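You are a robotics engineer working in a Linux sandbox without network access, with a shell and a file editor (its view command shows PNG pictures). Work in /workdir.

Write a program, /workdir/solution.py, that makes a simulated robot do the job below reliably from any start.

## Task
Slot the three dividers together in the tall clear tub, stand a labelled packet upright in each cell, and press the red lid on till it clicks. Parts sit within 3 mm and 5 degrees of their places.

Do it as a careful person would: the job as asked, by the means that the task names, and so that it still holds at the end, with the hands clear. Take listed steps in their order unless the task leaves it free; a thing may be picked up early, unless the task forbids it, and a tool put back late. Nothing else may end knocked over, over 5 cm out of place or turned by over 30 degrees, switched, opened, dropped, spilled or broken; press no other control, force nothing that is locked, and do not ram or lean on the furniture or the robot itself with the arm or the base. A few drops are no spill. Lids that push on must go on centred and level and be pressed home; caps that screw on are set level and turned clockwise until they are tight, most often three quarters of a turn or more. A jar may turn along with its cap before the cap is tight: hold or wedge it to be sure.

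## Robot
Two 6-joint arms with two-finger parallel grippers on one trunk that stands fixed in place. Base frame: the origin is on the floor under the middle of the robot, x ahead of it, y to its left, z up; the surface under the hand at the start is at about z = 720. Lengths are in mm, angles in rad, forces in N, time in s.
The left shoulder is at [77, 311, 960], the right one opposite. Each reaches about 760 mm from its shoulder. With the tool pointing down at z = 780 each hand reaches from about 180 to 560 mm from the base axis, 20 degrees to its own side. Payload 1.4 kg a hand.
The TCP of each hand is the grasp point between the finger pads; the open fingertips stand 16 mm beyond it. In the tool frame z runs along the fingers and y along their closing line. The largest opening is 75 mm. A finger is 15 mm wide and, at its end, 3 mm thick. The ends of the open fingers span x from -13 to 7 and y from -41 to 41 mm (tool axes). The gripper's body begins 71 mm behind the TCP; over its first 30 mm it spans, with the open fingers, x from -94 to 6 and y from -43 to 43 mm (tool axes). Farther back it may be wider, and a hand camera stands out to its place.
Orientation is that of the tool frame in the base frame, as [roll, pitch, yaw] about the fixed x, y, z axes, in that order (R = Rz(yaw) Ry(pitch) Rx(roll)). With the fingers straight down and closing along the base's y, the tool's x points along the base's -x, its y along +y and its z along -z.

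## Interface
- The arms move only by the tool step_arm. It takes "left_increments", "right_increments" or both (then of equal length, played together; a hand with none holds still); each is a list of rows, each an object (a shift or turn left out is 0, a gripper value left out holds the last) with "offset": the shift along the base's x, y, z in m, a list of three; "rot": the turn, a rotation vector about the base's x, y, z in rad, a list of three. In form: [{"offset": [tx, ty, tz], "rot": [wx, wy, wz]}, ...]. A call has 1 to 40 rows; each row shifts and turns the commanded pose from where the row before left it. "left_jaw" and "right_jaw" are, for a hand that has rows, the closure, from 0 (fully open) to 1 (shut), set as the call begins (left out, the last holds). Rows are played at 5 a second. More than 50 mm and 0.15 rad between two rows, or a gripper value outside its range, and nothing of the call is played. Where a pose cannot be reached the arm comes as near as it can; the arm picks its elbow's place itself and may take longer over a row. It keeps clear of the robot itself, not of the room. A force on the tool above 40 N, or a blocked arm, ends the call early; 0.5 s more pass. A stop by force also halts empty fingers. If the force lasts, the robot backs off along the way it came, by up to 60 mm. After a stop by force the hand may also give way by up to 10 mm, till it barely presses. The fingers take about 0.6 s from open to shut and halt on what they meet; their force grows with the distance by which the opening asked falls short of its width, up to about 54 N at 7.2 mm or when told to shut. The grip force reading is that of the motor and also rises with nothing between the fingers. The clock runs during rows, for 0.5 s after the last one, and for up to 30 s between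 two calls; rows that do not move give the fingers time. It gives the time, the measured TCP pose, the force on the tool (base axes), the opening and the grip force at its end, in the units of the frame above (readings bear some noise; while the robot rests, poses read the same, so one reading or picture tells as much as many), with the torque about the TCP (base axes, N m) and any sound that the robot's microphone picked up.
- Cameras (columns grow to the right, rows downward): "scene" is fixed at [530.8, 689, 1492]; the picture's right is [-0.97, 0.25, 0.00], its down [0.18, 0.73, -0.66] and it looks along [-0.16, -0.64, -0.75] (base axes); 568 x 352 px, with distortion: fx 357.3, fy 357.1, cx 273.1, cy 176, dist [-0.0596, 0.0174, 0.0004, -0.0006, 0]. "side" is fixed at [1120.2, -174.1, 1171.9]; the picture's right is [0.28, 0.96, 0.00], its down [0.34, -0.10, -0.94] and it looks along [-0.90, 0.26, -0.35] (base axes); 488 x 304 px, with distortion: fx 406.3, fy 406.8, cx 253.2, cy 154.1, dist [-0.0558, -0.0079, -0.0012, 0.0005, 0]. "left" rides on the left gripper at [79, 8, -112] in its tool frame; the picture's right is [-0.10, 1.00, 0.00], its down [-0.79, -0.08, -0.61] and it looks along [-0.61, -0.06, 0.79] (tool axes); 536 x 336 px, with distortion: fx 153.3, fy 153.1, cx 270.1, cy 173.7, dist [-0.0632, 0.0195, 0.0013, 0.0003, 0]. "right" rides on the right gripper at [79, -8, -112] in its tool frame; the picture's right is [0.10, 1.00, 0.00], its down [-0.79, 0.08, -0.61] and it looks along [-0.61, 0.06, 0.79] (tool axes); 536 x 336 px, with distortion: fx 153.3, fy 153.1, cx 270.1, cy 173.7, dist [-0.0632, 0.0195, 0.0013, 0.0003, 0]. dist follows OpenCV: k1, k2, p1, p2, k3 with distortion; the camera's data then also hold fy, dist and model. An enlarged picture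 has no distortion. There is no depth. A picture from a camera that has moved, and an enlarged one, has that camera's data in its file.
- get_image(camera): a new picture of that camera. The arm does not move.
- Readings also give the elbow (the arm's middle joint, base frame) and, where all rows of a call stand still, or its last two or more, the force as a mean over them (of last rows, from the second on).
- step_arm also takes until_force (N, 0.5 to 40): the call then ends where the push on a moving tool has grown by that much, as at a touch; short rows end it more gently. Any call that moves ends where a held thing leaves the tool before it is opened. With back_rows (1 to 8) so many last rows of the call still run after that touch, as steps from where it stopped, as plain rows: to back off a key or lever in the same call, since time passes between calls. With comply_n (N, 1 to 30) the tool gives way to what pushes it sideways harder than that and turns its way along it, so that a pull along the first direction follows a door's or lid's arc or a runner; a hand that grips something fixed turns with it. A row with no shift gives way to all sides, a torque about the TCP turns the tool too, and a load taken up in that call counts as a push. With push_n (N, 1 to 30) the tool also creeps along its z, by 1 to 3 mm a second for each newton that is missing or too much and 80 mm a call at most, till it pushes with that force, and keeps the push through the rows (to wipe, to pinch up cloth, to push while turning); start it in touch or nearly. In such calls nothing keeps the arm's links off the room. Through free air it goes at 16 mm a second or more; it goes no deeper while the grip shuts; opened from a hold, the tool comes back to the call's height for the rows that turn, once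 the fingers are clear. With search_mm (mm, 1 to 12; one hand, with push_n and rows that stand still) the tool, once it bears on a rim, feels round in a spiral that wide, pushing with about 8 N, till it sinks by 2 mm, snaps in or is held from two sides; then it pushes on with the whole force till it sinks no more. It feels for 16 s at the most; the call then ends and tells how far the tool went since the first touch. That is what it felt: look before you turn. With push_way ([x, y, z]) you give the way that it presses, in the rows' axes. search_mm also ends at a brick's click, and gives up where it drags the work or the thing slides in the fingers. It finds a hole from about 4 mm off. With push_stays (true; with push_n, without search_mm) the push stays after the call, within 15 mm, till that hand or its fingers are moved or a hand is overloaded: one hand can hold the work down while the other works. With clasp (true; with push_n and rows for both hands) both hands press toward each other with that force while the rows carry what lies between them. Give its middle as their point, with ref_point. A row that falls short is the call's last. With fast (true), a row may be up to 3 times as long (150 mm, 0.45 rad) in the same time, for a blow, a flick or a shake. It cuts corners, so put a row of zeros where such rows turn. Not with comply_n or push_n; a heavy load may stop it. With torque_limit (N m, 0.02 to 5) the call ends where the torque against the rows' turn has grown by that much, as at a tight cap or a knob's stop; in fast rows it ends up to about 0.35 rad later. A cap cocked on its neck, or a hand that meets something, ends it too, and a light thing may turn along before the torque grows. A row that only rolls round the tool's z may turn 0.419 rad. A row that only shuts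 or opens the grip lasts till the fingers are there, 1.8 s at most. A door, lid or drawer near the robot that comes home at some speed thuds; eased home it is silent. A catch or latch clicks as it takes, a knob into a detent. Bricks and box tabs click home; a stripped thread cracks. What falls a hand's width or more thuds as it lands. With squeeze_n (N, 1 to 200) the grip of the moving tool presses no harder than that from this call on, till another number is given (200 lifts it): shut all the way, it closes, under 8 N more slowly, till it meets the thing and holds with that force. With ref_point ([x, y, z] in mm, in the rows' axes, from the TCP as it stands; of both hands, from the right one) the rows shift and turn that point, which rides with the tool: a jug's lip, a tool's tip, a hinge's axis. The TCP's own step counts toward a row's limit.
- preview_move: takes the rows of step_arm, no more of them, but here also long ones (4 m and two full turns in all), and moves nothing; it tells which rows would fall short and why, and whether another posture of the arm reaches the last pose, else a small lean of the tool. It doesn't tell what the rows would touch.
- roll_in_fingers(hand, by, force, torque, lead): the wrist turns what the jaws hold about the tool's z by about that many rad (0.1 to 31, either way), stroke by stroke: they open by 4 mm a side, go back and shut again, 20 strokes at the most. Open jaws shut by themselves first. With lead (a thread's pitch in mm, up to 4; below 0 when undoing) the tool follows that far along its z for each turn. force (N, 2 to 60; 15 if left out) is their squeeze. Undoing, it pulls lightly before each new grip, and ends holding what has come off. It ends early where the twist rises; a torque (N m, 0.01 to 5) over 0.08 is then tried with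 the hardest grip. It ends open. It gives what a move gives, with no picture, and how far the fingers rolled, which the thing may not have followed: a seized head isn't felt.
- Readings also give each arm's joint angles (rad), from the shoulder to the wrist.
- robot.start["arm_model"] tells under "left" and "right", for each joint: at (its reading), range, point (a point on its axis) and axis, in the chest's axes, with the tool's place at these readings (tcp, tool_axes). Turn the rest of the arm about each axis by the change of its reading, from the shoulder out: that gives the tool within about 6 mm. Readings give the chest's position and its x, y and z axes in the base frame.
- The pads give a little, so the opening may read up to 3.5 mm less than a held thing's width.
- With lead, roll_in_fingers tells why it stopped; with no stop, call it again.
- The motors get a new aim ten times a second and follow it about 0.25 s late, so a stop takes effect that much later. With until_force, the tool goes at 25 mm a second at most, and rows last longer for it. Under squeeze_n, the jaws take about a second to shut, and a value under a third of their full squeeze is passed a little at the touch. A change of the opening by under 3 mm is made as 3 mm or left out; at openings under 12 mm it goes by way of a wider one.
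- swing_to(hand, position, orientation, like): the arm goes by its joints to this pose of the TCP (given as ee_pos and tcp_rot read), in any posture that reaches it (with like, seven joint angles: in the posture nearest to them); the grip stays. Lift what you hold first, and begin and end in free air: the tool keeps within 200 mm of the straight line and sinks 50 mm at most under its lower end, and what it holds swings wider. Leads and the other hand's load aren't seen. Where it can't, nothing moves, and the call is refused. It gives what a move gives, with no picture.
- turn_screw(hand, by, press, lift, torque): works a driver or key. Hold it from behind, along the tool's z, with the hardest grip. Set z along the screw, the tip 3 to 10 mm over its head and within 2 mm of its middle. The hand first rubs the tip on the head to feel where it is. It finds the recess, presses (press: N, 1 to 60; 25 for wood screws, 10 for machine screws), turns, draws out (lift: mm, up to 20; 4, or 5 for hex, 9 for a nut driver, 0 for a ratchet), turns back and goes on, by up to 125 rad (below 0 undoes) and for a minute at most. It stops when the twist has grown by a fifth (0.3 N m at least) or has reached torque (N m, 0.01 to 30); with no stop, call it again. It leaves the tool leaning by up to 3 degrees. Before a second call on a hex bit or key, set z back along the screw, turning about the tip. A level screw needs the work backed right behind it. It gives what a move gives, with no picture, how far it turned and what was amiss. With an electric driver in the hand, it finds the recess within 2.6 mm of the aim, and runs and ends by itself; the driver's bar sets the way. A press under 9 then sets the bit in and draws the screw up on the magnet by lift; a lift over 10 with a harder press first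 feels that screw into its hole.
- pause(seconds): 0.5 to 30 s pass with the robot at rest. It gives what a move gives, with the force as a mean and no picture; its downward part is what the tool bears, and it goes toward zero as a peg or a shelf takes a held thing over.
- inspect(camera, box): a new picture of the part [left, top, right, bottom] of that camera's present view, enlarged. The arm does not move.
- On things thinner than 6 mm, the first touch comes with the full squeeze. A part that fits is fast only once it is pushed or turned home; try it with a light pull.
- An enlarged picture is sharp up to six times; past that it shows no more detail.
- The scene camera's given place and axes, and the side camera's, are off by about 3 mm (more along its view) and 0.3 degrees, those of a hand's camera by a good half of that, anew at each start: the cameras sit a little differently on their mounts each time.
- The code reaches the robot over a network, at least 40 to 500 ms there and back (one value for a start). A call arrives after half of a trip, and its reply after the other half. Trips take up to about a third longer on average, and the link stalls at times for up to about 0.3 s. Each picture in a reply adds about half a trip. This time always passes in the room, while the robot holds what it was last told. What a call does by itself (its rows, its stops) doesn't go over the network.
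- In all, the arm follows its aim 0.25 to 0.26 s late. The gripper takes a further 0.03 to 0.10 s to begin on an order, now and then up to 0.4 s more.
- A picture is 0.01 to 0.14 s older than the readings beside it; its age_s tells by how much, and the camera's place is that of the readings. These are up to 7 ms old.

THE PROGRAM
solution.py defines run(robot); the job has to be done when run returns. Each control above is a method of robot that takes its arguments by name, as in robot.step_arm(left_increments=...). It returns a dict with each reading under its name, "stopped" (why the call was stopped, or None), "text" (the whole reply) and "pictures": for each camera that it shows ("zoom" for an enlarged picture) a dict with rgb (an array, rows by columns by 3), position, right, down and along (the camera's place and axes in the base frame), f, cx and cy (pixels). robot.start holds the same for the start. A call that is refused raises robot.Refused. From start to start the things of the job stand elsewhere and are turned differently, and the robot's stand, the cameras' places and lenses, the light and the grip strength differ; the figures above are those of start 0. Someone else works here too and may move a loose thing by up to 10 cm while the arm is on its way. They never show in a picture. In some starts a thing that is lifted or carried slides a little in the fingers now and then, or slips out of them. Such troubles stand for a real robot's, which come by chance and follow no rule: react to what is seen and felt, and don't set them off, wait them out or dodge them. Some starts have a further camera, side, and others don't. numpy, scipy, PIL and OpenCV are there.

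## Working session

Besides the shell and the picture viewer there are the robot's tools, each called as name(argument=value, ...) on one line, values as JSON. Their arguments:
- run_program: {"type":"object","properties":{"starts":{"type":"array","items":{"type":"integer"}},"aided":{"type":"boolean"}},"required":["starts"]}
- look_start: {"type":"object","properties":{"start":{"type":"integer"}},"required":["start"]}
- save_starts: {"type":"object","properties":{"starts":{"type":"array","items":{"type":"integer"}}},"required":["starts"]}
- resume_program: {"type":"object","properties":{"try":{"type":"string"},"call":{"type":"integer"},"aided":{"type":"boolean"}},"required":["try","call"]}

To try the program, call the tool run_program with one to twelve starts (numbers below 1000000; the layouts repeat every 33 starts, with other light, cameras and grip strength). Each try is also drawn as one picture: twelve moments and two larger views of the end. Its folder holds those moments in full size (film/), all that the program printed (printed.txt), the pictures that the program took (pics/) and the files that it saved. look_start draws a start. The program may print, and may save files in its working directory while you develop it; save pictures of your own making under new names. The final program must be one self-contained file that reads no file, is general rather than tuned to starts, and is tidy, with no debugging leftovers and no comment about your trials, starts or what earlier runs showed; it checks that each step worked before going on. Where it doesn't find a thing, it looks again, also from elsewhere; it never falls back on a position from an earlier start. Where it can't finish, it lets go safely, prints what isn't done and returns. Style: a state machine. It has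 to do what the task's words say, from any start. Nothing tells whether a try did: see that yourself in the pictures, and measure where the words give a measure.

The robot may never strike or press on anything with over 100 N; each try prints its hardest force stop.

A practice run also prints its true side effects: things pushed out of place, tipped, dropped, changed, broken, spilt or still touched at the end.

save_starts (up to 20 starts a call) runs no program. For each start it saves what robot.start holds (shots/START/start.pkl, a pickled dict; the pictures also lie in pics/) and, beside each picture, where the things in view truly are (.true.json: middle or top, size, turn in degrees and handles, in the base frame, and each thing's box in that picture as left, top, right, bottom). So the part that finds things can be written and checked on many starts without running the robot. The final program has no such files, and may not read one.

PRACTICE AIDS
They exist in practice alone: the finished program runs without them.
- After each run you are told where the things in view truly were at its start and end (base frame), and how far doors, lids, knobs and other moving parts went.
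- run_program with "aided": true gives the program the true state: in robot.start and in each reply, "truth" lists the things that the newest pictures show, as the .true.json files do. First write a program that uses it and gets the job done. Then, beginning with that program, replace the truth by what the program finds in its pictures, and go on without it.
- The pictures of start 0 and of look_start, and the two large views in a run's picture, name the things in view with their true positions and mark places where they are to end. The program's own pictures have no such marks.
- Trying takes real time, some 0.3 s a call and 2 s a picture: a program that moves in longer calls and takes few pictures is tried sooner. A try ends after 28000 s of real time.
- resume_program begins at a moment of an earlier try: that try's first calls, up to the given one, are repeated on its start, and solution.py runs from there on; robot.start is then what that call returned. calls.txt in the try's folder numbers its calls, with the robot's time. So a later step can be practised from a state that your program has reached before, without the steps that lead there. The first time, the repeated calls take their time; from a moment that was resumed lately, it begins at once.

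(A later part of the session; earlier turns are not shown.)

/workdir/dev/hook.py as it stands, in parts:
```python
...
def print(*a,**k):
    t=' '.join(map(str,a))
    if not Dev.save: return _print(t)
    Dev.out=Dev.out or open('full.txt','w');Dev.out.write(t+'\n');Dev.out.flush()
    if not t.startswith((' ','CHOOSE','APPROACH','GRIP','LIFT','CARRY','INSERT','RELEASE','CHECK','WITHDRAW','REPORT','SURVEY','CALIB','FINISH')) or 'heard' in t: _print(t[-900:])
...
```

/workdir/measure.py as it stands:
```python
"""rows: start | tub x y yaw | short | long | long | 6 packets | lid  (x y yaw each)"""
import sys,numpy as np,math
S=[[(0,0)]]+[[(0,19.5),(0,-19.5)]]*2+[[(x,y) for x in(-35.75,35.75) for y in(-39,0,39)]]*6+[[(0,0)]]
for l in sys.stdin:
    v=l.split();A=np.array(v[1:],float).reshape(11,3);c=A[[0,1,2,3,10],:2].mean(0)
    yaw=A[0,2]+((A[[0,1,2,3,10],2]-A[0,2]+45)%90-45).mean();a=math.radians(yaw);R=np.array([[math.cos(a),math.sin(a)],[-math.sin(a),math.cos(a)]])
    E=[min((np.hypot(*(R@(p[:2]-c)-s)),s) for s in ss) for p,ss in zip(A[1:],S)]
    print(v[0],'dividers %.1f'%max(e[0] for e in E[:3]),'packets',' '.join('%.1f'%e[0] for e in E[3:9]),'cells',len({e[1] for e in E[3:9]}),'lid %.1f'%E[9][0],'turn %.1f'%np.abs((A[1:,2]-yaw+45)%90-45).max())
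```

run_program(starts=[280,281,282,283,284,285,286,287,288,289,290])

```text
start 280: the program ran to its end; ended at 839 s after 631 calls; force stops 0; side effects: none; picture: runs/047_start280/film.png
truly, at the start (base frame, mm): tall clear tub middle [480.0, -172.0, 770.0], turned -87.0 degrees; short divider middle [423.0, 0.0, 766.0], turned -6.0 degrees; long divider middle [426.0, 28.0, 766.0], turned -6.0 degrees; long divider middle [420.0, -28.0, 766.0], turned -6.0 degrees; yellow label packet middle [360.0, -110.0, 764.0], turned -99.0 degrees; yellow label packet middle [407.0, -387.0, 764.0], turned -93.0 degrees; yellow label packet middle [609.0, -38.0, 767.0], turned -61.0 degrees; yellow label packet middle [480.0, -353.0, 764.0], turned -116.0 degrees; yellow label packet middle [374.0, -241.0, 764.0], turned 103.0 degrees; yellow label packet middle [534.0, -381.0, 764.0], turned 88.0 degrees; red tub lid middle [477.0, 174.0, 736.0], turned -170.0 degrees; divider rest middle [423.0, 0.0, 734.0], turned -96.0 degrees; flour scoop middle [650.0, -280.0, 736.0], turned -86.0 degrees; small zip bag middle [634.0, -19.0, 722.0]; kitchen scale tare button middle [724.0, -165.0, 739.0], slid to -0.0 (shut 0.0, open 2.0)
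truly, at the end (base frame, mm): tall clear tub middle [478.0, -173.0, 770.0], turned -87.0 degrees; short divider middle [478.0, -173.0, 756.0], turned 3.0 degrees; long divider middle [497.0, -172.0, 756.0], turned 93.0 degrees; long divider middle [458.0, -174.0, 756.0], turned 93.0 degrees; yellow label packet middle [440.0, -212.0, 768.0], turned -87.0 degrees; yellow label packet middle [436.0, -139.0, 768.0], turned -87.0 degrees; yellow label packet middle [476.0, -137.0, 768.0], turned -87.0 degrees; yellow label packet middle [480.0, -208.0, 768.0], turned -87.0 degrees; yellow label packet middle [519.0, -206.0, 768.0], turned 94.0 degrees; yellow label packet middle [515.0, -135.0, 768.0], turned -86.0 degrees; red tub lid middle [478.0, -173.0, 827.0], turned -87.0 degrees
truly, parts that move: kitchen scale tare button slides from 0 (shut) to 2 (open) mm: -0 at the start, -0 to -0 on the way, -0 at the end
Done: three dividers and six packets are in the tub, and the lid has clicked home.

start 281: the program ran to its end; ended at 1061 s after 687 calls; force stops 0; side effects: none; picture: runs/047_start281/film.png
truly, at the start (base frame, mm): tall clear tub middle [520.0, -92.0, 770.0], turned -93.0 degrees; short divider middle [415.0, 55.0, 766.0], turned -3.0 degrees; long divider middle [417.0, 83.0, 766.0], turned -3.0 degrees; long divider middle [414.0, 27.0, 766.0], turned -3.0 degrees; yellow label packet middle [462.0, -346.0, 764.0], turned 163.0 degrees; yellow label packet middle [380.0, -90.0, 764.0], turned -18.0 degrees; yellow label packet middle [413.0, -290.0, 764.0], turned 176.0 degrees; yellow label packet middle [386.0, -171.0, 764.0], turned -40.0 degrees; yellow label packet middle [504.0, -216.0, 764.0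], turned -61.0 degrees; yellow label packet middle [562.0, -309.0, 764.0], turned 89.0 degrees; red tub lid middle [507.0, 247.0, 736.0], turned 100.0 degrees; divider rest middle [415.0, 55.0, 734.0], turned -93.0 degrees; small zip bag middle [630.0, 142.0, 722.0]; small zip bag middle [632.0, 32.0, 722.0]; flour scoop middle [650.0, -230.0, 736.0], turned -86.0 degrees; small zip bag middle [635.0, 252.0, 722.0]
truly, at the end (base frame, mm): tall clear tub middle [515.0, -74.0, 770.0], turned 179.0 degrees; short divider middle [515.0, -74.0, 756.0], turned 90.0 degrees; long divider middle [516.0, -54.0, 756.0], turned -1.0 degrees; long divider middle [516.0, -93.0, 756.0], turned -1.0 degrees; yellow label packet middle [480.0, -34.0, 768.0], turned 179.0 degrees; yellow label packet middle [551.0, -74.0, 768.0], turned -1.0 degrees; yellow label packet middle [478.0, -74.0, 768.0], turned 179.0 degrees; yellow label packet middle [552.0, -35.0, 768.0], turned 0.0 degrees; yellow label packet middle [551.0, -113.0, 768.0], turned 0.0 degrees; yellow label packet middle [479.0, -114.0, 768.0], turned 179.0 degrees; red tub lid middle [515.0, -74.0, 827.0], turned 179.0 degrees; divider rest middle [415.0, 56.0, 734.0], turned -93.0 degrees
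truly, parts that move: kitchen scale tare button slides from 0 (shut) to 2 (open) mm: -0 at the start, -0 to -0 on the way, -0 at the end
Done: three dividers and six packets are in the tub, and the lid has clicked home.

start 282: the program ran to its end; ended at 954 s after 813 calls; force stops 0; side effects: none; picture: runs/047_start282/film.png
truly, at the start (base frame, mm): tall clear tub middle [467.0, -73.0, 770.0], turned -106.0 degrees; short divider middle [505.0, 97.0, 766.0], turned 36.0 degrees; long divider middle [489.0, 120.0, 766.0], turned 36.0 degrees; long divider middle [521.0, 74.0, 766.0], turned 36.0 degrees; yellow label packet middle [366.0, -225.0, 764.0], turned 50.0 degrees; yellow label packet middle [380.0, -311.0, 764.0], turned -177.0 degrees; yellow label packet middle [454.0, -312.0, 764.0], turned -1.0 degrees; yellow label packet middle [321.0, -18.0, 764.0], turned -156.0 degrees; yellow label packet middle [505.0, -217.0, 764.0], turned 42.0 degrees; yellow label packet middle [324.0, -147.0, 764.0], turned -131.0 degrees; red tub lid middle [414.0, 303.0, 736.0], turned -163.0 degrees; flour scoop middle [600.0, -230.0, 736.0], turned -86.0 degrees; divider rest middle [505.0, 97.0, 734.0], turned -54.0 degrees; small zip bag middle [582.0, 32.0, 722.0]; small zip bag middle [585.0, 252.0, 722.0]; clear tub middle [651.0, 539.0, 747.0], turned -90.0 degrees
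truly, at the end (base frame, mm): tall clear tub middle [467.0, -73.0, 770.0], turned -105.0 degrees; short divider middle [467.0, -74.0, 756.0], turned -16.0 degrees; long divider middle [448.0, -68.0, 756.0], turned 75.0 degrees; long divider middle [486.0, -78.0, 756.0], turned 75.0 degrees; yellow label packet middle [477.0, -40.0, 768.0], turned 75.0 degrees; yellow label packet middle [458.0, -109.0, 768.0], turned -105.0 degrees; yellow label packet middle [421.0, -98.0, 768.0], turned 74.0 degrees; yellow label packet middle [439.0, -30.0, 768.0], turned -105.0 degrees; yellow label packet middle [515.0, -50.0, 768.0], turned 75.0 degrees; yellow label packet middle [496.0, -119.0, 768.0], turned -106.0 degrees; red tub lid middle [467.0, -73.0, 827.0], turned 75.0 degrees; small zip bag middle [585.0, 252.0, 722.0]; divider rest middle [505.0, 97.0, 736.0], turned -54.0 degrees; flour scoop middle [600.0, -230.0, 736.0], turned -86.0 degrees
truly, parts that move: kitchen scale tare button slides from 0 (shut) to 2 (open) mm: -0 at the start, -0 to -0 on the way, -0 at the end
Done: three dividers and six packets are in the tub, and the lid has clicked home.

start 283: the program ran to its end; ended at 830 s after 653 calls; force stops 0; side effects: none; picture: runs/047_start283/film.png
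truly, at the start (base frame, mm): tall clear tub middle [516.0, -189.0, 770.0], turned 103.0 degrees; short divider middle [509.0, -38.0, 766.0], turned 3.0 degrees; long divider middle [507.0, -10.0, 766.0], turned 3.0 degrees; long divider middle [510.0, -66.0, 766.0], turned 3.0 degrees; yellow label packet middle [373.0, -293.0, 764.0], turned 5.0 degrees; yellow label packet middle [390.0, -154.0, 764.0], turned -21.0 degrees; yellow label packet middle [433.0, -357.0, 764.0], turned -173.0 degrees; yellow label packet middle [403.0, -431.0, 764.0], turned -65.0 degrees; yellow label packet middle [573.0, -359.0, 764.0], turned 94.0 degrees; yellow label packet middle [521.0, -347.0, 764.0], turned -69.0 degrees; red tub lid middle [514.0, 118.0, 737.0], turned -71.0 degrees; divider rest middle [509.0, -38.0, 734.0], turned -87.0 degrees; small zip bag middle [628.0, 40.0, 722.0]
truly, at the end (base frame, mm): tall clear tub middle [513.0, -189.0, 770.0], turned 104.0 degrees; short divider middle [513.0, -188.0, 756.0], turned 14.0 degrees; long divider middle [493.0, -193.0, 756.0], turned 104.0 degrees; long divider middle [531.0, -184.0, 756.0], turned 104.0 degrees; yellow label packet middle [482.0, -233.0, 768.0], turned -75.0 degrees; yellow label packet middle [560.0, -214.0, 768.0], turned -76.0 degrees; yellow label packet middle [466.0, -163.0, 768.0], turned -76.0 degrees; yellow label packet middle [503.0, -154.0, 768.0], turned 104.0 degrees; yellow label packet middle [542.0, -145.0, 768.0], turned -75.0 degrees; yellow label packet middle [521.0, -224.0, 768.0], turned -76.0 degrees; red tub lid middle [513.0, -189.0, 827.0], turned 104.0 degrees
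truly, parts that move: kitchen scale tare button slides from 0 (shut) to 2 (open) mm: -0 at the start, -0 to -0 on the way, -0 at the end
Done: three dividers and six packets are in the tub, and the lid has clicked home.

start 284: the program ran to its end; ended at 963 s after 711 calls; force stops 0; side effects: none; picture: runs/047_start284/film.png
truly, at the start (base frame, mm): tall clear tub middle [450.0, -55.0, 770.0], turned -87.0 degrees; short divider middle [527.0, 119.0, 766.0], turned -34.0 degrees; long divider middle [542.0, 143.0, 766.0], turned -34.0 degrees; long divider middle [511.0, 96.0, 766.0], turned -34.0 degrees; yellow label packet middle [334.0, -194.0, 764.0], turned 84.0 degrees; yellow label packet middle [321.0, -120.0, 764.0], turned 0.0 degrees; yellow label packet middle [413.0, -206.0, 764.0], turned -121.0 degrees; yellow label packet middle [523.0, -201.0, 764.0], turned -72.0 degrees; yellow label packet middle [314.0, 42.0, 764.0], turned 125.0 degrees; yellow label packet middle [467.0, -288.0, 764.0], turned 68.0 degrees; red tub lid middle [422.0, 304.0, 736.0], turned 6.0 degrees; divider rest middle [527.0, 119.0, 734.0], turned -124.0 degrees; small zip bag middle [580.0, 192.0, 722.0]; small zip bag middle [582.0, 82.0, 722.0]; small zip bag middle [585.0, 302.0, 722.0]; torn zip bag middle [676.0, 192.0, 722.0]
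truly, at the end (base frame, mm): tall clear tub middle [443.0, -49.0, 770.0], turned -87.0 degrees; short divider middle [443.0, -49.0, 756.0], turned 3.0 degrees; long divider middle [462.0, -48.0, 756.0], turned -87.0 degrees; long divider middle [424.0, -51.0, 756.0], turned -87.0 degrees; yellow label packet middle [441.0, -14.0, 768.0], turned 94.0 degrees; yellow label packet middle [406.0, -88.0, 768.0], turned 94.0 degrees; yellow label packet middle [403.0, -17.0, 768.0], turned -86.0 degrees; yellow label packet middle [479.0, -13.0, 768.0], turned 93.0 degrees; yellow label packet middle [446.0, -85.0, 768.0], turned 93.0 degrees; yellow label packet middle [484.0, -82.0, 768.0], turned 93.0 degrees; red tub lid middle [443.0, -49.0, 827.0], turned -87.0 degrees; small zip bag middle [585.0, 302.0, 722.0]; divider rest middle [528.0, 119.0, 737.0], turned -124.0 degrees; small zip bag middle [580.0, 192.0, 722.0]
truly, parts that move: kitchen scale tare button slides from 0 (shut) to 2 (open) mm: -0 at the start, -0 to -0 on the way, -0 at the end
Done: three dividers and six packets are in the tub, and the lid has clicked home.

start 285: the program ran to its end; ended at 1070 s after 727 calls; force stops 0; side effects: none; picture: runs/047_start285/film.png
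truly, at the start (base frame, mm): tall clear tub middle [397.0, -93.0, 770.0], turned -99.0 degrees; short divider middle [456.0, 49.0, 766.0], turned 6.0 degrees; long divider middle [453.0, 77.0, 766.0], turned 6.0 degrees; long divider middle [459.0, 21.0, 766.0], turned 6.0 degrees; yellow label packet middle [442.0, -284.0, 764.0], turned 21.0 degrees; yellow label packet middle [269.0, -193.0, 764.0], turned -117.0 degrees; yellow label packet middle [298.0, -288.0, 764.0], turned -24.0 degrees; yellow label packet middle [485.0, -353.0, 764.0], turned 174.0 degrees; yellow label packet middle [348.0, -209.0, 764.0], turned 1.0 degrees; yellow label packet middle [260.0, -8.0, 764.0], turned -86.0 degrees; red tub lid middle [391.0, 246.0, 736.0], turned 166.0 degrees; small zip bag middle [535.0, 252.0, 722.0]; flour scoop middle [550.0, -230.0, 736.0], turned -86.0 degrees; clear tub middle [601.0, 539.0, 747.0], turned -90.0 degrees; small zip bag middle [530.0, 142.0, 722.0]; divider rest middle [456.0, 49.0, 734.0], turned -84.0 degrees
truly, at the end (base frame, mm): tall clear tub middle [393.0, -95.0, 770.0], turned -98.0 degrees; short divider middle [393.0, -96.0, 756.0], turned -9.0 degrees; long divider middle [374.0, -93.0, 756.0], turned -98.0 degrees; long divider middle [412.0, -99.0, 756.0], turned 82.0 degrees; yellow label packet middle [349.0, -126.0, 768.0], turned 81.0 degrees; yellow label packet middle [398.0, -59.0, 768.0], turned -98.0 degrees; yellow label packet middle [388.0, -130.0, 768.0], turned 82.0 degrees; yellow label packet middle [428.0, -135.0, 768.0], turned -98.0 degrees; yellow label packet middle [437.0, -67.0, 768.0], turned 81.0 degrees; yellow label packet middle [361.0, -55.0, 768.0], turned -98.0 degrees; red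 tub lid middle [393.0, -95.0, 827.0], turned 82.0 degrees; small zip bag middle [535.0, 252.0, 722.0]; flour scoop middle [550.0, -230.0, 736.0], turned -86.0 degrees; small zip bag middle [530.0, 142.0, 722.0]
truly, parts that move: kitchen scale tare button slides from 0 (shut) to 2 (open) mm: -0 at the start, -0 to -0 on the way, -0 at the end
Done: three dividers and six packets are in the tub, and the lid has clicked home.

start 286: the program ran to its end; ended at 926 s after 709 calls; force stops 0; side effects: none; picture: runs/047_start286/film.png
truly, at the start (base frame, mm): tall clear tub middle [366.0, -73.0, 770.0], turned -9.0 degrees; short divider middle [469.0, 67.0, 766.0], turned -12.0 degrees; long divider middle [475.0, 95.0, 766.0], turned -12.0 degrees; long divider middle [463.0, 40.0, 766.0], turned -12.0 degrees; yellow label packet middle [382.0, -244.0, 764.0], turned -108.0 degrees; yellow label packet middle [315.0, -201.0, 764.0], turned -92.0 degrees; yellow label packet middle [556.0, -89.0, 764.0], turned -89.0 degrees; yellow label packet middle [343.0, -321.0, 764.0], turned 131.0 degrees; yellow label packet middle [476.0, -265.0, 764.0], turned -166.0 degrees; yellow label packet middle [471.0, -342.0, 764.0], turned 86.0 degrees; red tub lid middle [485.0, 280.0, 737.0], turned -68.0 degrees; divider rest middle [469.0, 67.0, 734.0], turned -102.0 degrees; flour scoop middle [600.0, -230.0, 736.0], turned -86.0 degrees; small zip bag middle [582.0, 32.0, 722.0]; small zip bag middle [592.0, 249.0, 722.0]; kitchen scale tare button middle [674.0, -115.0, 739.0], slid to -0.0 (shut 0.0, open 2.0)
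truly, at the end (base frame, mm): tall clear tub middle [364.0, -75.0, 770.0], turned -8.0 degrees; short divider middle [365.0, -76.0, 756.0], turned -98.0 degrees; long divider middle [367.0, -56.0, 756.0], turned -8.0 degrees; long divider middle [362.0, -95.0, 756.0], turned -8.0 degrees; yellow label packet middle [334.0, -31.0, 768.0], turned 171.0 degrees; yellow label packet middle [328.0, -70.0, 768.0], turned 171.0 degrees; yellow label packet middle [399.0, -80.0, 768.0], turned 172.0 degrees; yellow label packet middle [405.0, -41.0, 768.0], turned 172.0 degrees; yellow label packet middle [324.0, -109.0, 768.0], turned 171.0 degrees; yellow label packet middle [395.0, -118.0, 768.0], turned 171.0 degrees; red tub lid middle [364.0, -75.0, 827.0], turned -8.0 degrees; small zip bag middle [591.0, 248.0, 722.0]
truly, parts that move: kitchen scale tare button slides from 0 (shut) to 2 (open) mm: -0 at the start, -0 to -0 on the way, -0 at the end
Done: three dividers and six packets are in the tub, and the lid has clicked home.

start 287: the program ran to its end; ended at 976 s after 732 calls; force stops 0; side effects: none; picture: runs/047_start287/film.png
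truly, at the start (base frame, mm): tall clear tub middle [515.0, -189.0, 770.0], turned -99.0 degrees; short divider middle [476.0, -49.0, 766.0], turned -3.0 degrees; long divider middle [478.0, -21.0, 766.0], turned -3.0 degrees; long divider middle [475.0, -77.0, 766.0], turned -3.0 degrees; yellow label packet middle [396.0, -315.0, 764.0], turned -28.0 degrees; yellow label packet middle [414.0, -414.0, 764.0], turned -135.0 degrees; yellow label packet middle [396.0, -150.0, 764.0], turned 159.0 degrees; yellow label packet middle [495.0, -409.0, 764.0], turned 47.0 degrees; yellow label packet middle [606.0, -417.0, 764.0], turned 92.0 degrees; yellow label packet middle [597.0, -333.0, 764.0], turned -8.0 degrees; red tub lid middle [555.0, 136.0, 737.0], turned 142.0 degrees; divider rest middle [476.0, -49.0, 734.0], turned -93.0 degrees; flour scoop middle [700.0, -330.0, 736.0], turned -86.0 degrees
truly, at the end (base frame, mm): tall clear tub middle [510.0, -189.0, 770.0], turned -99.0 degrees; short divider middle [510.0, -189.0, 756.0], turned -9.0 degrees; long divider middle [529.0, -192.0, 756.0], turned 81.0 degrees; long divider middle [491.0, -185.0, 756.0], turned 81.0 degrees; yellow label packet middle [477.0, -147.0, 768.0], turned 80.0 degrees; yellow label packet middle [516.0, -155.0, 768.0], turned -99.0 degrees; yellow label packet middle [465.0, -217.0, 768.0], turned -99.0 degrees; yellow label packet middle [504.0, -223.0, 768.0], turned 81.0 degrees; yellow label packet middle [555.0, -160.0, 768.0], turned -100.0 degrees; yellow label packet middle [542.0, -231.0, 768.0], turned 81.0 degrees; red tub lid middle [510.0, -189.0, 827.0], turned -99.0 degrees
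truly, parts that move: kitchen scale tare button slides from 0 (shut) to 2 (open) mm: -0 at the start, -0 to -0 on the way, -0 at the end
Done: three dividers and six packets are in the tub, and the lid has clicked home.

start 288: the program ran to its end; ended at 825 s after 624 calls; force stops 0; side effects: none; picture: runs/047_start288/film.png
truly, at the start (base frame, mm): tall clear tub middle [411.0, -79.0, 770.0], turned -90.0 degrees; short divider middle [403.0, 127.0, 766.0], turned -2.0 degrees; long divider middle [404.0, 155.0, 766.0], turned -2.0 degrees; long divider middle [402.0, 99.0, 766.0], turned -2.0 degrees; yellow label packet middle [292.0, 8.0, 764.0], turned -36.0 degrees; yellow label packet middle [342.0, -279.0, 764.0], turned -49.0 degrees; yellow label packet middle [559.0, -16.0, 764.0], turned 147.0 degrees; yellow label packet middle [296.0, -118.0, 764.0], turned 159.0 degrees; yellow label packet middle [464.0, -304.0, 764.0], turned 172.0 degrees; yellow label packet middle [469.0, -193.0, 764.0], turned 177.0 degrees; red tub lid middle [460.0, 270.0, 736.0], turned 169.0 degrees; divider rest middle [403.0, 127.0, 734.0], turned -92.0 degrees; flour scoop middle [600.0, -180.0, 736.0], turned -86.0 degrees; small zip bag middle [580.0, 192.0, 722.0]; small zip bag middle [582.0, 82.0, 722.0]; small zip bag middle [585.0, 302.0, 722.0]
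truly, at the end (base frame, mm): tall clear tub middle [408.0, -78.0, 770.0], turned -91.0 degrees; short divider middle [408.0, -79.0, 756.0], turned -1.0 degrees; long divider middle [389.0, -79.0, 756.0], turned -91.0 degrees; long divider middle [428.0, -79.0, 756.0], turned -91.0 degrees; yellow label packet middle [407.0, -115.0, 768.0], turned -91.0 degrees; yellow label packet middle [448.0, -114.0, 768.0], turned 90.0 degrees; yellow label packet middle [409.0, -43.0, 768.0], turned 89.0 degrees; yellow label packet middle [370.0, -41.0, 768.0], turned -91.0 degrees; yellow label packet middle [370.0, -114.0, 768.0], turned -90.0 degrees; yellow label packet middle [448.0, -43.0, 768.0], turned -91.0 degrees; red tub lid middle [408.0, -78.0, 827.0], turned 89.0 degrees; divider rest middle [403.0, 127.0, 734.0], turned -91.0 degrees; small zip bag middle [585.0, 302.0, 722.0]
truly, parts that move: kitchen scale tare button slides from 0 (shut) to 2 (open) mm: -0 at the start, -0 to -0 on the way, -0 at the end
Done: three dividers and six packets are in the tub, and the lid has clicked home.

start 289: the program ran to its end; ended at 943 s after 755 calls; force stops 0; side effects: none; picture: runs/047_start289/film.png
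truly, at the start (base frame, mm): tall clear tub middle [478.0, 25.0, 770.0], turned -93.0 degrees; short divider middle [398.0, 157.0, 766.0], turned -1.0 degrees; long divider middle [399.0, 185.0, 766.0], turned -1.0 degrees; long divider middle [398.0, 129.0, 766.0], turned -1.0 degrees; yellow label packet middle [368.0, 48.0, 764.0], turned 44.0 degrees; yellow label packet middle [479.0, -135.0, 764.0], turned 57.0 degrees; yellow label packet middle [601.0, 22.0, 764.0], turned 57.0 degrees; yellow label packet middle [449.0, -211.0, 764.0], turned 20.0 degrees; yellow label packet middle [537.0, 163.0, 764.0], turned -115.0 degrees; yellow label packet middle [556.0, -160.0, 764.0], turned 119.0 degrees; red tub lid middle [477.0, 401.0, 736.0], turned -174.0 degrees; divider rest middle [398.0, 157.0, 734.0], turned -91.0 degrees; small zip bag middle [630.0, 242.0, 722.0]; small zip bag middle [632.0, 132.0, 722.0]; small zip bag middle [635.0, 352.0, 722.0]
truly, at the end (base frame, mm): tall clear tub middle [476.0, 24.0, 770.0], turned -93.0 degrees; short divider middle [476.0, 24.0, 756.0], turned -4.0 degrees; long divider middle [457.0, 24.0, 756.0], turned -93.0 degrees; long divider middle [495.0, 22.0, 756.0], turned -93.0 degrees; yellow label packet middle [477.0, 59.0, 768.0], turned -94.0 degrees; yellow label packet middle [436.0, -8.0, 768.0], turned 86.0 degrees; yellow label packet middle [513.0, -12.0, 768.0], turned 87.0 degrees; yellow label packet middle [439.0, 61.0, 768.0], turned 87.0 degrees; yellow label packet middle [517.0, 59.0, 768.0], turned 87.0 degrees; yellow label packet middle [474.0, -11.0, 768.0], turned -93.0 degrees; red tub lid middle [476.0, 24.0, 827.0], turned 87.0 degrees; divider rest middle [398.0, 157.0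, 734.0], turned -91.0 degrees
truly, parts that move: kitchen scale tare button slides from 0 (shut) to 2 (open) mm: -0 at the start, -0 to -0 on the way, -0 at the end
Done: three dividers and six packets are in the tub, and the lid has clicked home.

start 290: the program ran to its end; ended at 939 s after 711 calls; force stops 0; side effects: none; picture: runs/047_start290/film.png
truly, at the start (base frame, mm): tall clear tub middle [506.0, -65.0, 770.0], turned -99.0 degrees; short divider middle [466.0, 111.0, 766.0], turned 2.0 degrees; long divider middle [465.0, 139.0, 766.0], turned 2.0 degrees; long divider middle [467.0, 83.0, 766.0], turned 2.0 degrees; yellow label packet middle [538.0, -201.0, 764.0], turned -143.0 degrees; yellow label packet middle [354.0, -210.0, 764.0], turned -96.0 degrees; yellow label packet middle [428.0, -214.0, 764.0], turned -49.0 degrees; yellow label packet middle [474.0, -322.0, 764.0], turned 71.0 degrees; yellow label packet middle [378.0, -32.0, 764.0], turned -2.0 degrees; yellow label packet middle [576.0, -308.0, 764.0], turned -80.0 degrees; red tub lid middle [529.0, 309.0, 736.0], turned 164.0 degrees
truly, at the end (base frame, mm): tall clear tub middle [509.0, -71.0, 770.0], turned -99.0 degrees; short divider middle [509.0, -71.0, 756.0], turned -9.0 degrees; long divider middle [490.0, -69.0, 756.0], turned -99.0 degrees; long divider middle [528.0, -74.0, 756.0], turned 81.0 degrees; yellow label packet middle [502.0, -106.0, 768.0], turned -99.0 degrees; yellow label packet middle [553.0, -44.0, 768.0], turned -99.0 degrees; yellow label packet middle [475.0, -31.0, 768.0], turned 81.0 degrees; yellow label packet middle [540.0, -113.0, 768.0], turned 81.0 degrees; yellow label packet middle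 [464.0, -102.0, 768.0], turned 80.0 degrees; yellow label packet middle [515.0, -36.0, 768.0], turned 81.0 degrees; red tub lid middle [509.0, -71.0, 827.0], turned -100.0 degrees; divider rest middle [466.0, 110.0, 734.0], turned -88.0 degrees
truly, parts that move: kitchen scale tare button slides from 0 (shut) to 2 (open) mm: -0 at the start, -0 to -0 on the way, -0 at the end
Done: three dividers and six packets are in the tub, and the lid has clicked home.
```

```bash
cd /workdir && python3 measure.py <<'EOF'
280 478 -173 -87 478 -173 3 497 -172 93 458 -174 93 440 -212 -87 436 -139 -87 476 -137 -87 480 -208 -87 519 -206 94 515 -135 -86 478 -173 -87
281 515 -74 179 515 -74 90 516 -54 -1 516 -93 -1 480 -34 179 551 -74 -1 478 -74 179 552 -35 0 551 -113 0 479 -114 179 515 -74 179
282 467 -73 -105 467 -74 -16 448 -68 75 486 -78 75 477 -40 75 458 -109 -105 421 -98 74 439 -30 -105 515 -50 75 496 -119 -106 467 -73 75
283 513 -189 104 513 -188 14 493 -193 104 531 -184 104 482 -233 -75 560 -214 -76 466 -163 -76 503 -154 104 542 -145 -75 521 -224 -76 513 -189 104
284 443 -49 -87 443 -49 3 462 -48 -87 424 -51 -87 441 -14 94 406 -88 94 403 -17 -86 479 -13 93 446 -85 93 484 -82 93 443 -49 -87
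285 393 -95 -98 393 -96 -9 374 -93 -98 412 -99 82 349 -126 81 398 -59 -98 388 -130 82 428 -135 -98 437 -67 81 361 -55 -98 393 -95 82
286 364 -75 -8 365 -76 -98 367 -56 -8 362 -95 -8 334 -31 171 328 -70 171 399 -80 172 405 -41 172 324 -109 171 395 -118 171 364 -75 -8
287 510 -189 -99 510 -189 -9 529 -192 81 491 -185 81 477 -147 80 516 -155 -99 465 -217 -99 504 -223 81 555 -160 -100 542 -231 81 510 -189 -99
288 408 -78 -91 408 -79 -1 389 -79 -91 428 -79 -91 407 -115 -91 448 -114 90 409 -43 89 370 -41 -91 370 -114 -90 448 -43 -91 408 -78 89
289 476 24 -93 476 24 -4 457 24 -93 495 22 -93 477 59 -94 436 -8 86 513 -12 87 439 61 87 517 59 87 474 -11 -93 476 24 87
290 509 -71 -99 509 -71 -9 490 -69 -99 528 -74 81 502 -106 -99 553 -44 -99 475 -31 81 540 -113 81 464 -102 80 515 -36 81 509 -71 -100
EOF
cmp solution.py old/final_d.py && echo same; grep -nE "open\(|imwrite|pickle|truth|\.save\(|np\.load" solution.py; for s in 282 284; do echo == $s; cat runs/047_start$s/printed.txt; ls runs/047_start$s; done
```

```text
280 dividers 0.3 packets 1.5 1.0 0.3 0.8 0.8 0.3 cells 6 lid 0.2 turn 1.0
281 dividers 0.9 packets 0.4 0.3 1.8 0.4 0.5 1.7 cells 6 lid 0.4 turn 0.8
282 dividers 0.8 packets 1.4 1.4 1.1 1.5 1.5 1.3 cells 6 lid 0.2 turn 0.8
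283 dividers 0.7 packets 1.4 0.9 0.4 1.0 0.6 0.8 cells 6 lid 0.6 turn 1.0
284 dividers 0.9 packets 0.5 1.1 1.7 1.9 1.1 0.9 cells 6 lid 0.2 turn 1.0
285 dividers 0.7 packets 0.7 1.2 1.0 2.2 1.3 1.5 cells 6 lid 0.6 turn 0.8
286 dividers 0.8 packets 0.9 1.1 0.9 0.8 0.4 1.2 cells 6 lid 0.6 turn 1.0
287 dividers 0.8 packets 0.4 1.6 1.3 1.2 1.0 1.2 cells 6 lid 0.2 turn 1.0
288 dividers 0.8 packets 0.9 1.8 0.2 1.2 1.5 0.6 cells 6 lid 0.6 turn 1.0
289 dividers 0.8 packets 1.0 2.1 2.3 0.5 1.9 1.1 cells 6 lid 0.4 turn 0.8
290 dividers 1.0 packets 1.4 1.9 1.8 1.8 1.9 0.3 cells 6 lid 0.2 turn 0.8
same
544:    prior, results = belief.save(), []
960:        before, taken = self.belief.save(), {part: part.T[:3, 3] for part in self.parts if part.found}
969:            prior, sightings = self.belief.save(), self.sightings(views, things)
== 282
Done: three dividers and six packets are in the tub, and the lid has clicked home.
calls.txt
film
film.png
pics
printed.txt
solution.py
== 284
Done: three dividers and six packets are in the tub, and the lid has clicked home.
calls.txt
film
film.png
pics
printed.txt
solution.py
```

View /workdir/runs/047_start284/film.png

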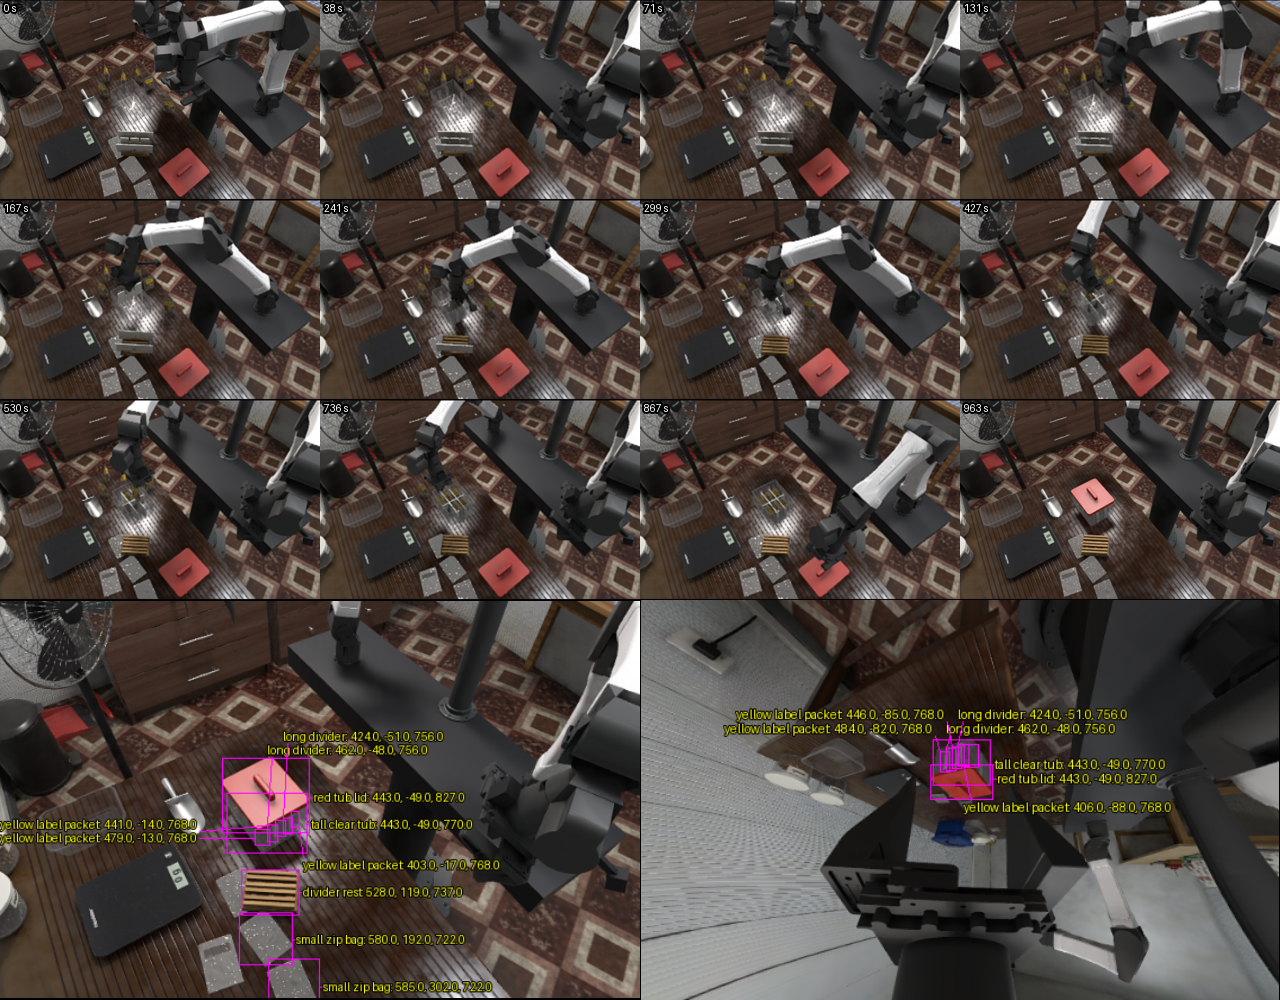

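```bash
cd /workdir && cmp solution.py runs/047_start290/solution.py && cmp solution.py old/final_d.py && python3 -c "import ast;t=ast.parse(open('solution.py').read());print('same as tested; defines run:',any(getattr(n,'name','')=='run' for n in t.body))" && grep -nE "^(import|from) " solution.py
```

```text
same as tested; defines run: True
15:import math
16:from collections import Counter, namedtuple
17:from functools import lru_cache
18:from itertools import product
20:import cv2
21:import numpy as np
22:from scipy.linalg import block_diag
23:from scipy.optimize import linear_sum_assignment
24:from scipy.spatial import ConvexHull
25:from scipy.spatial.transform import Rotation
```

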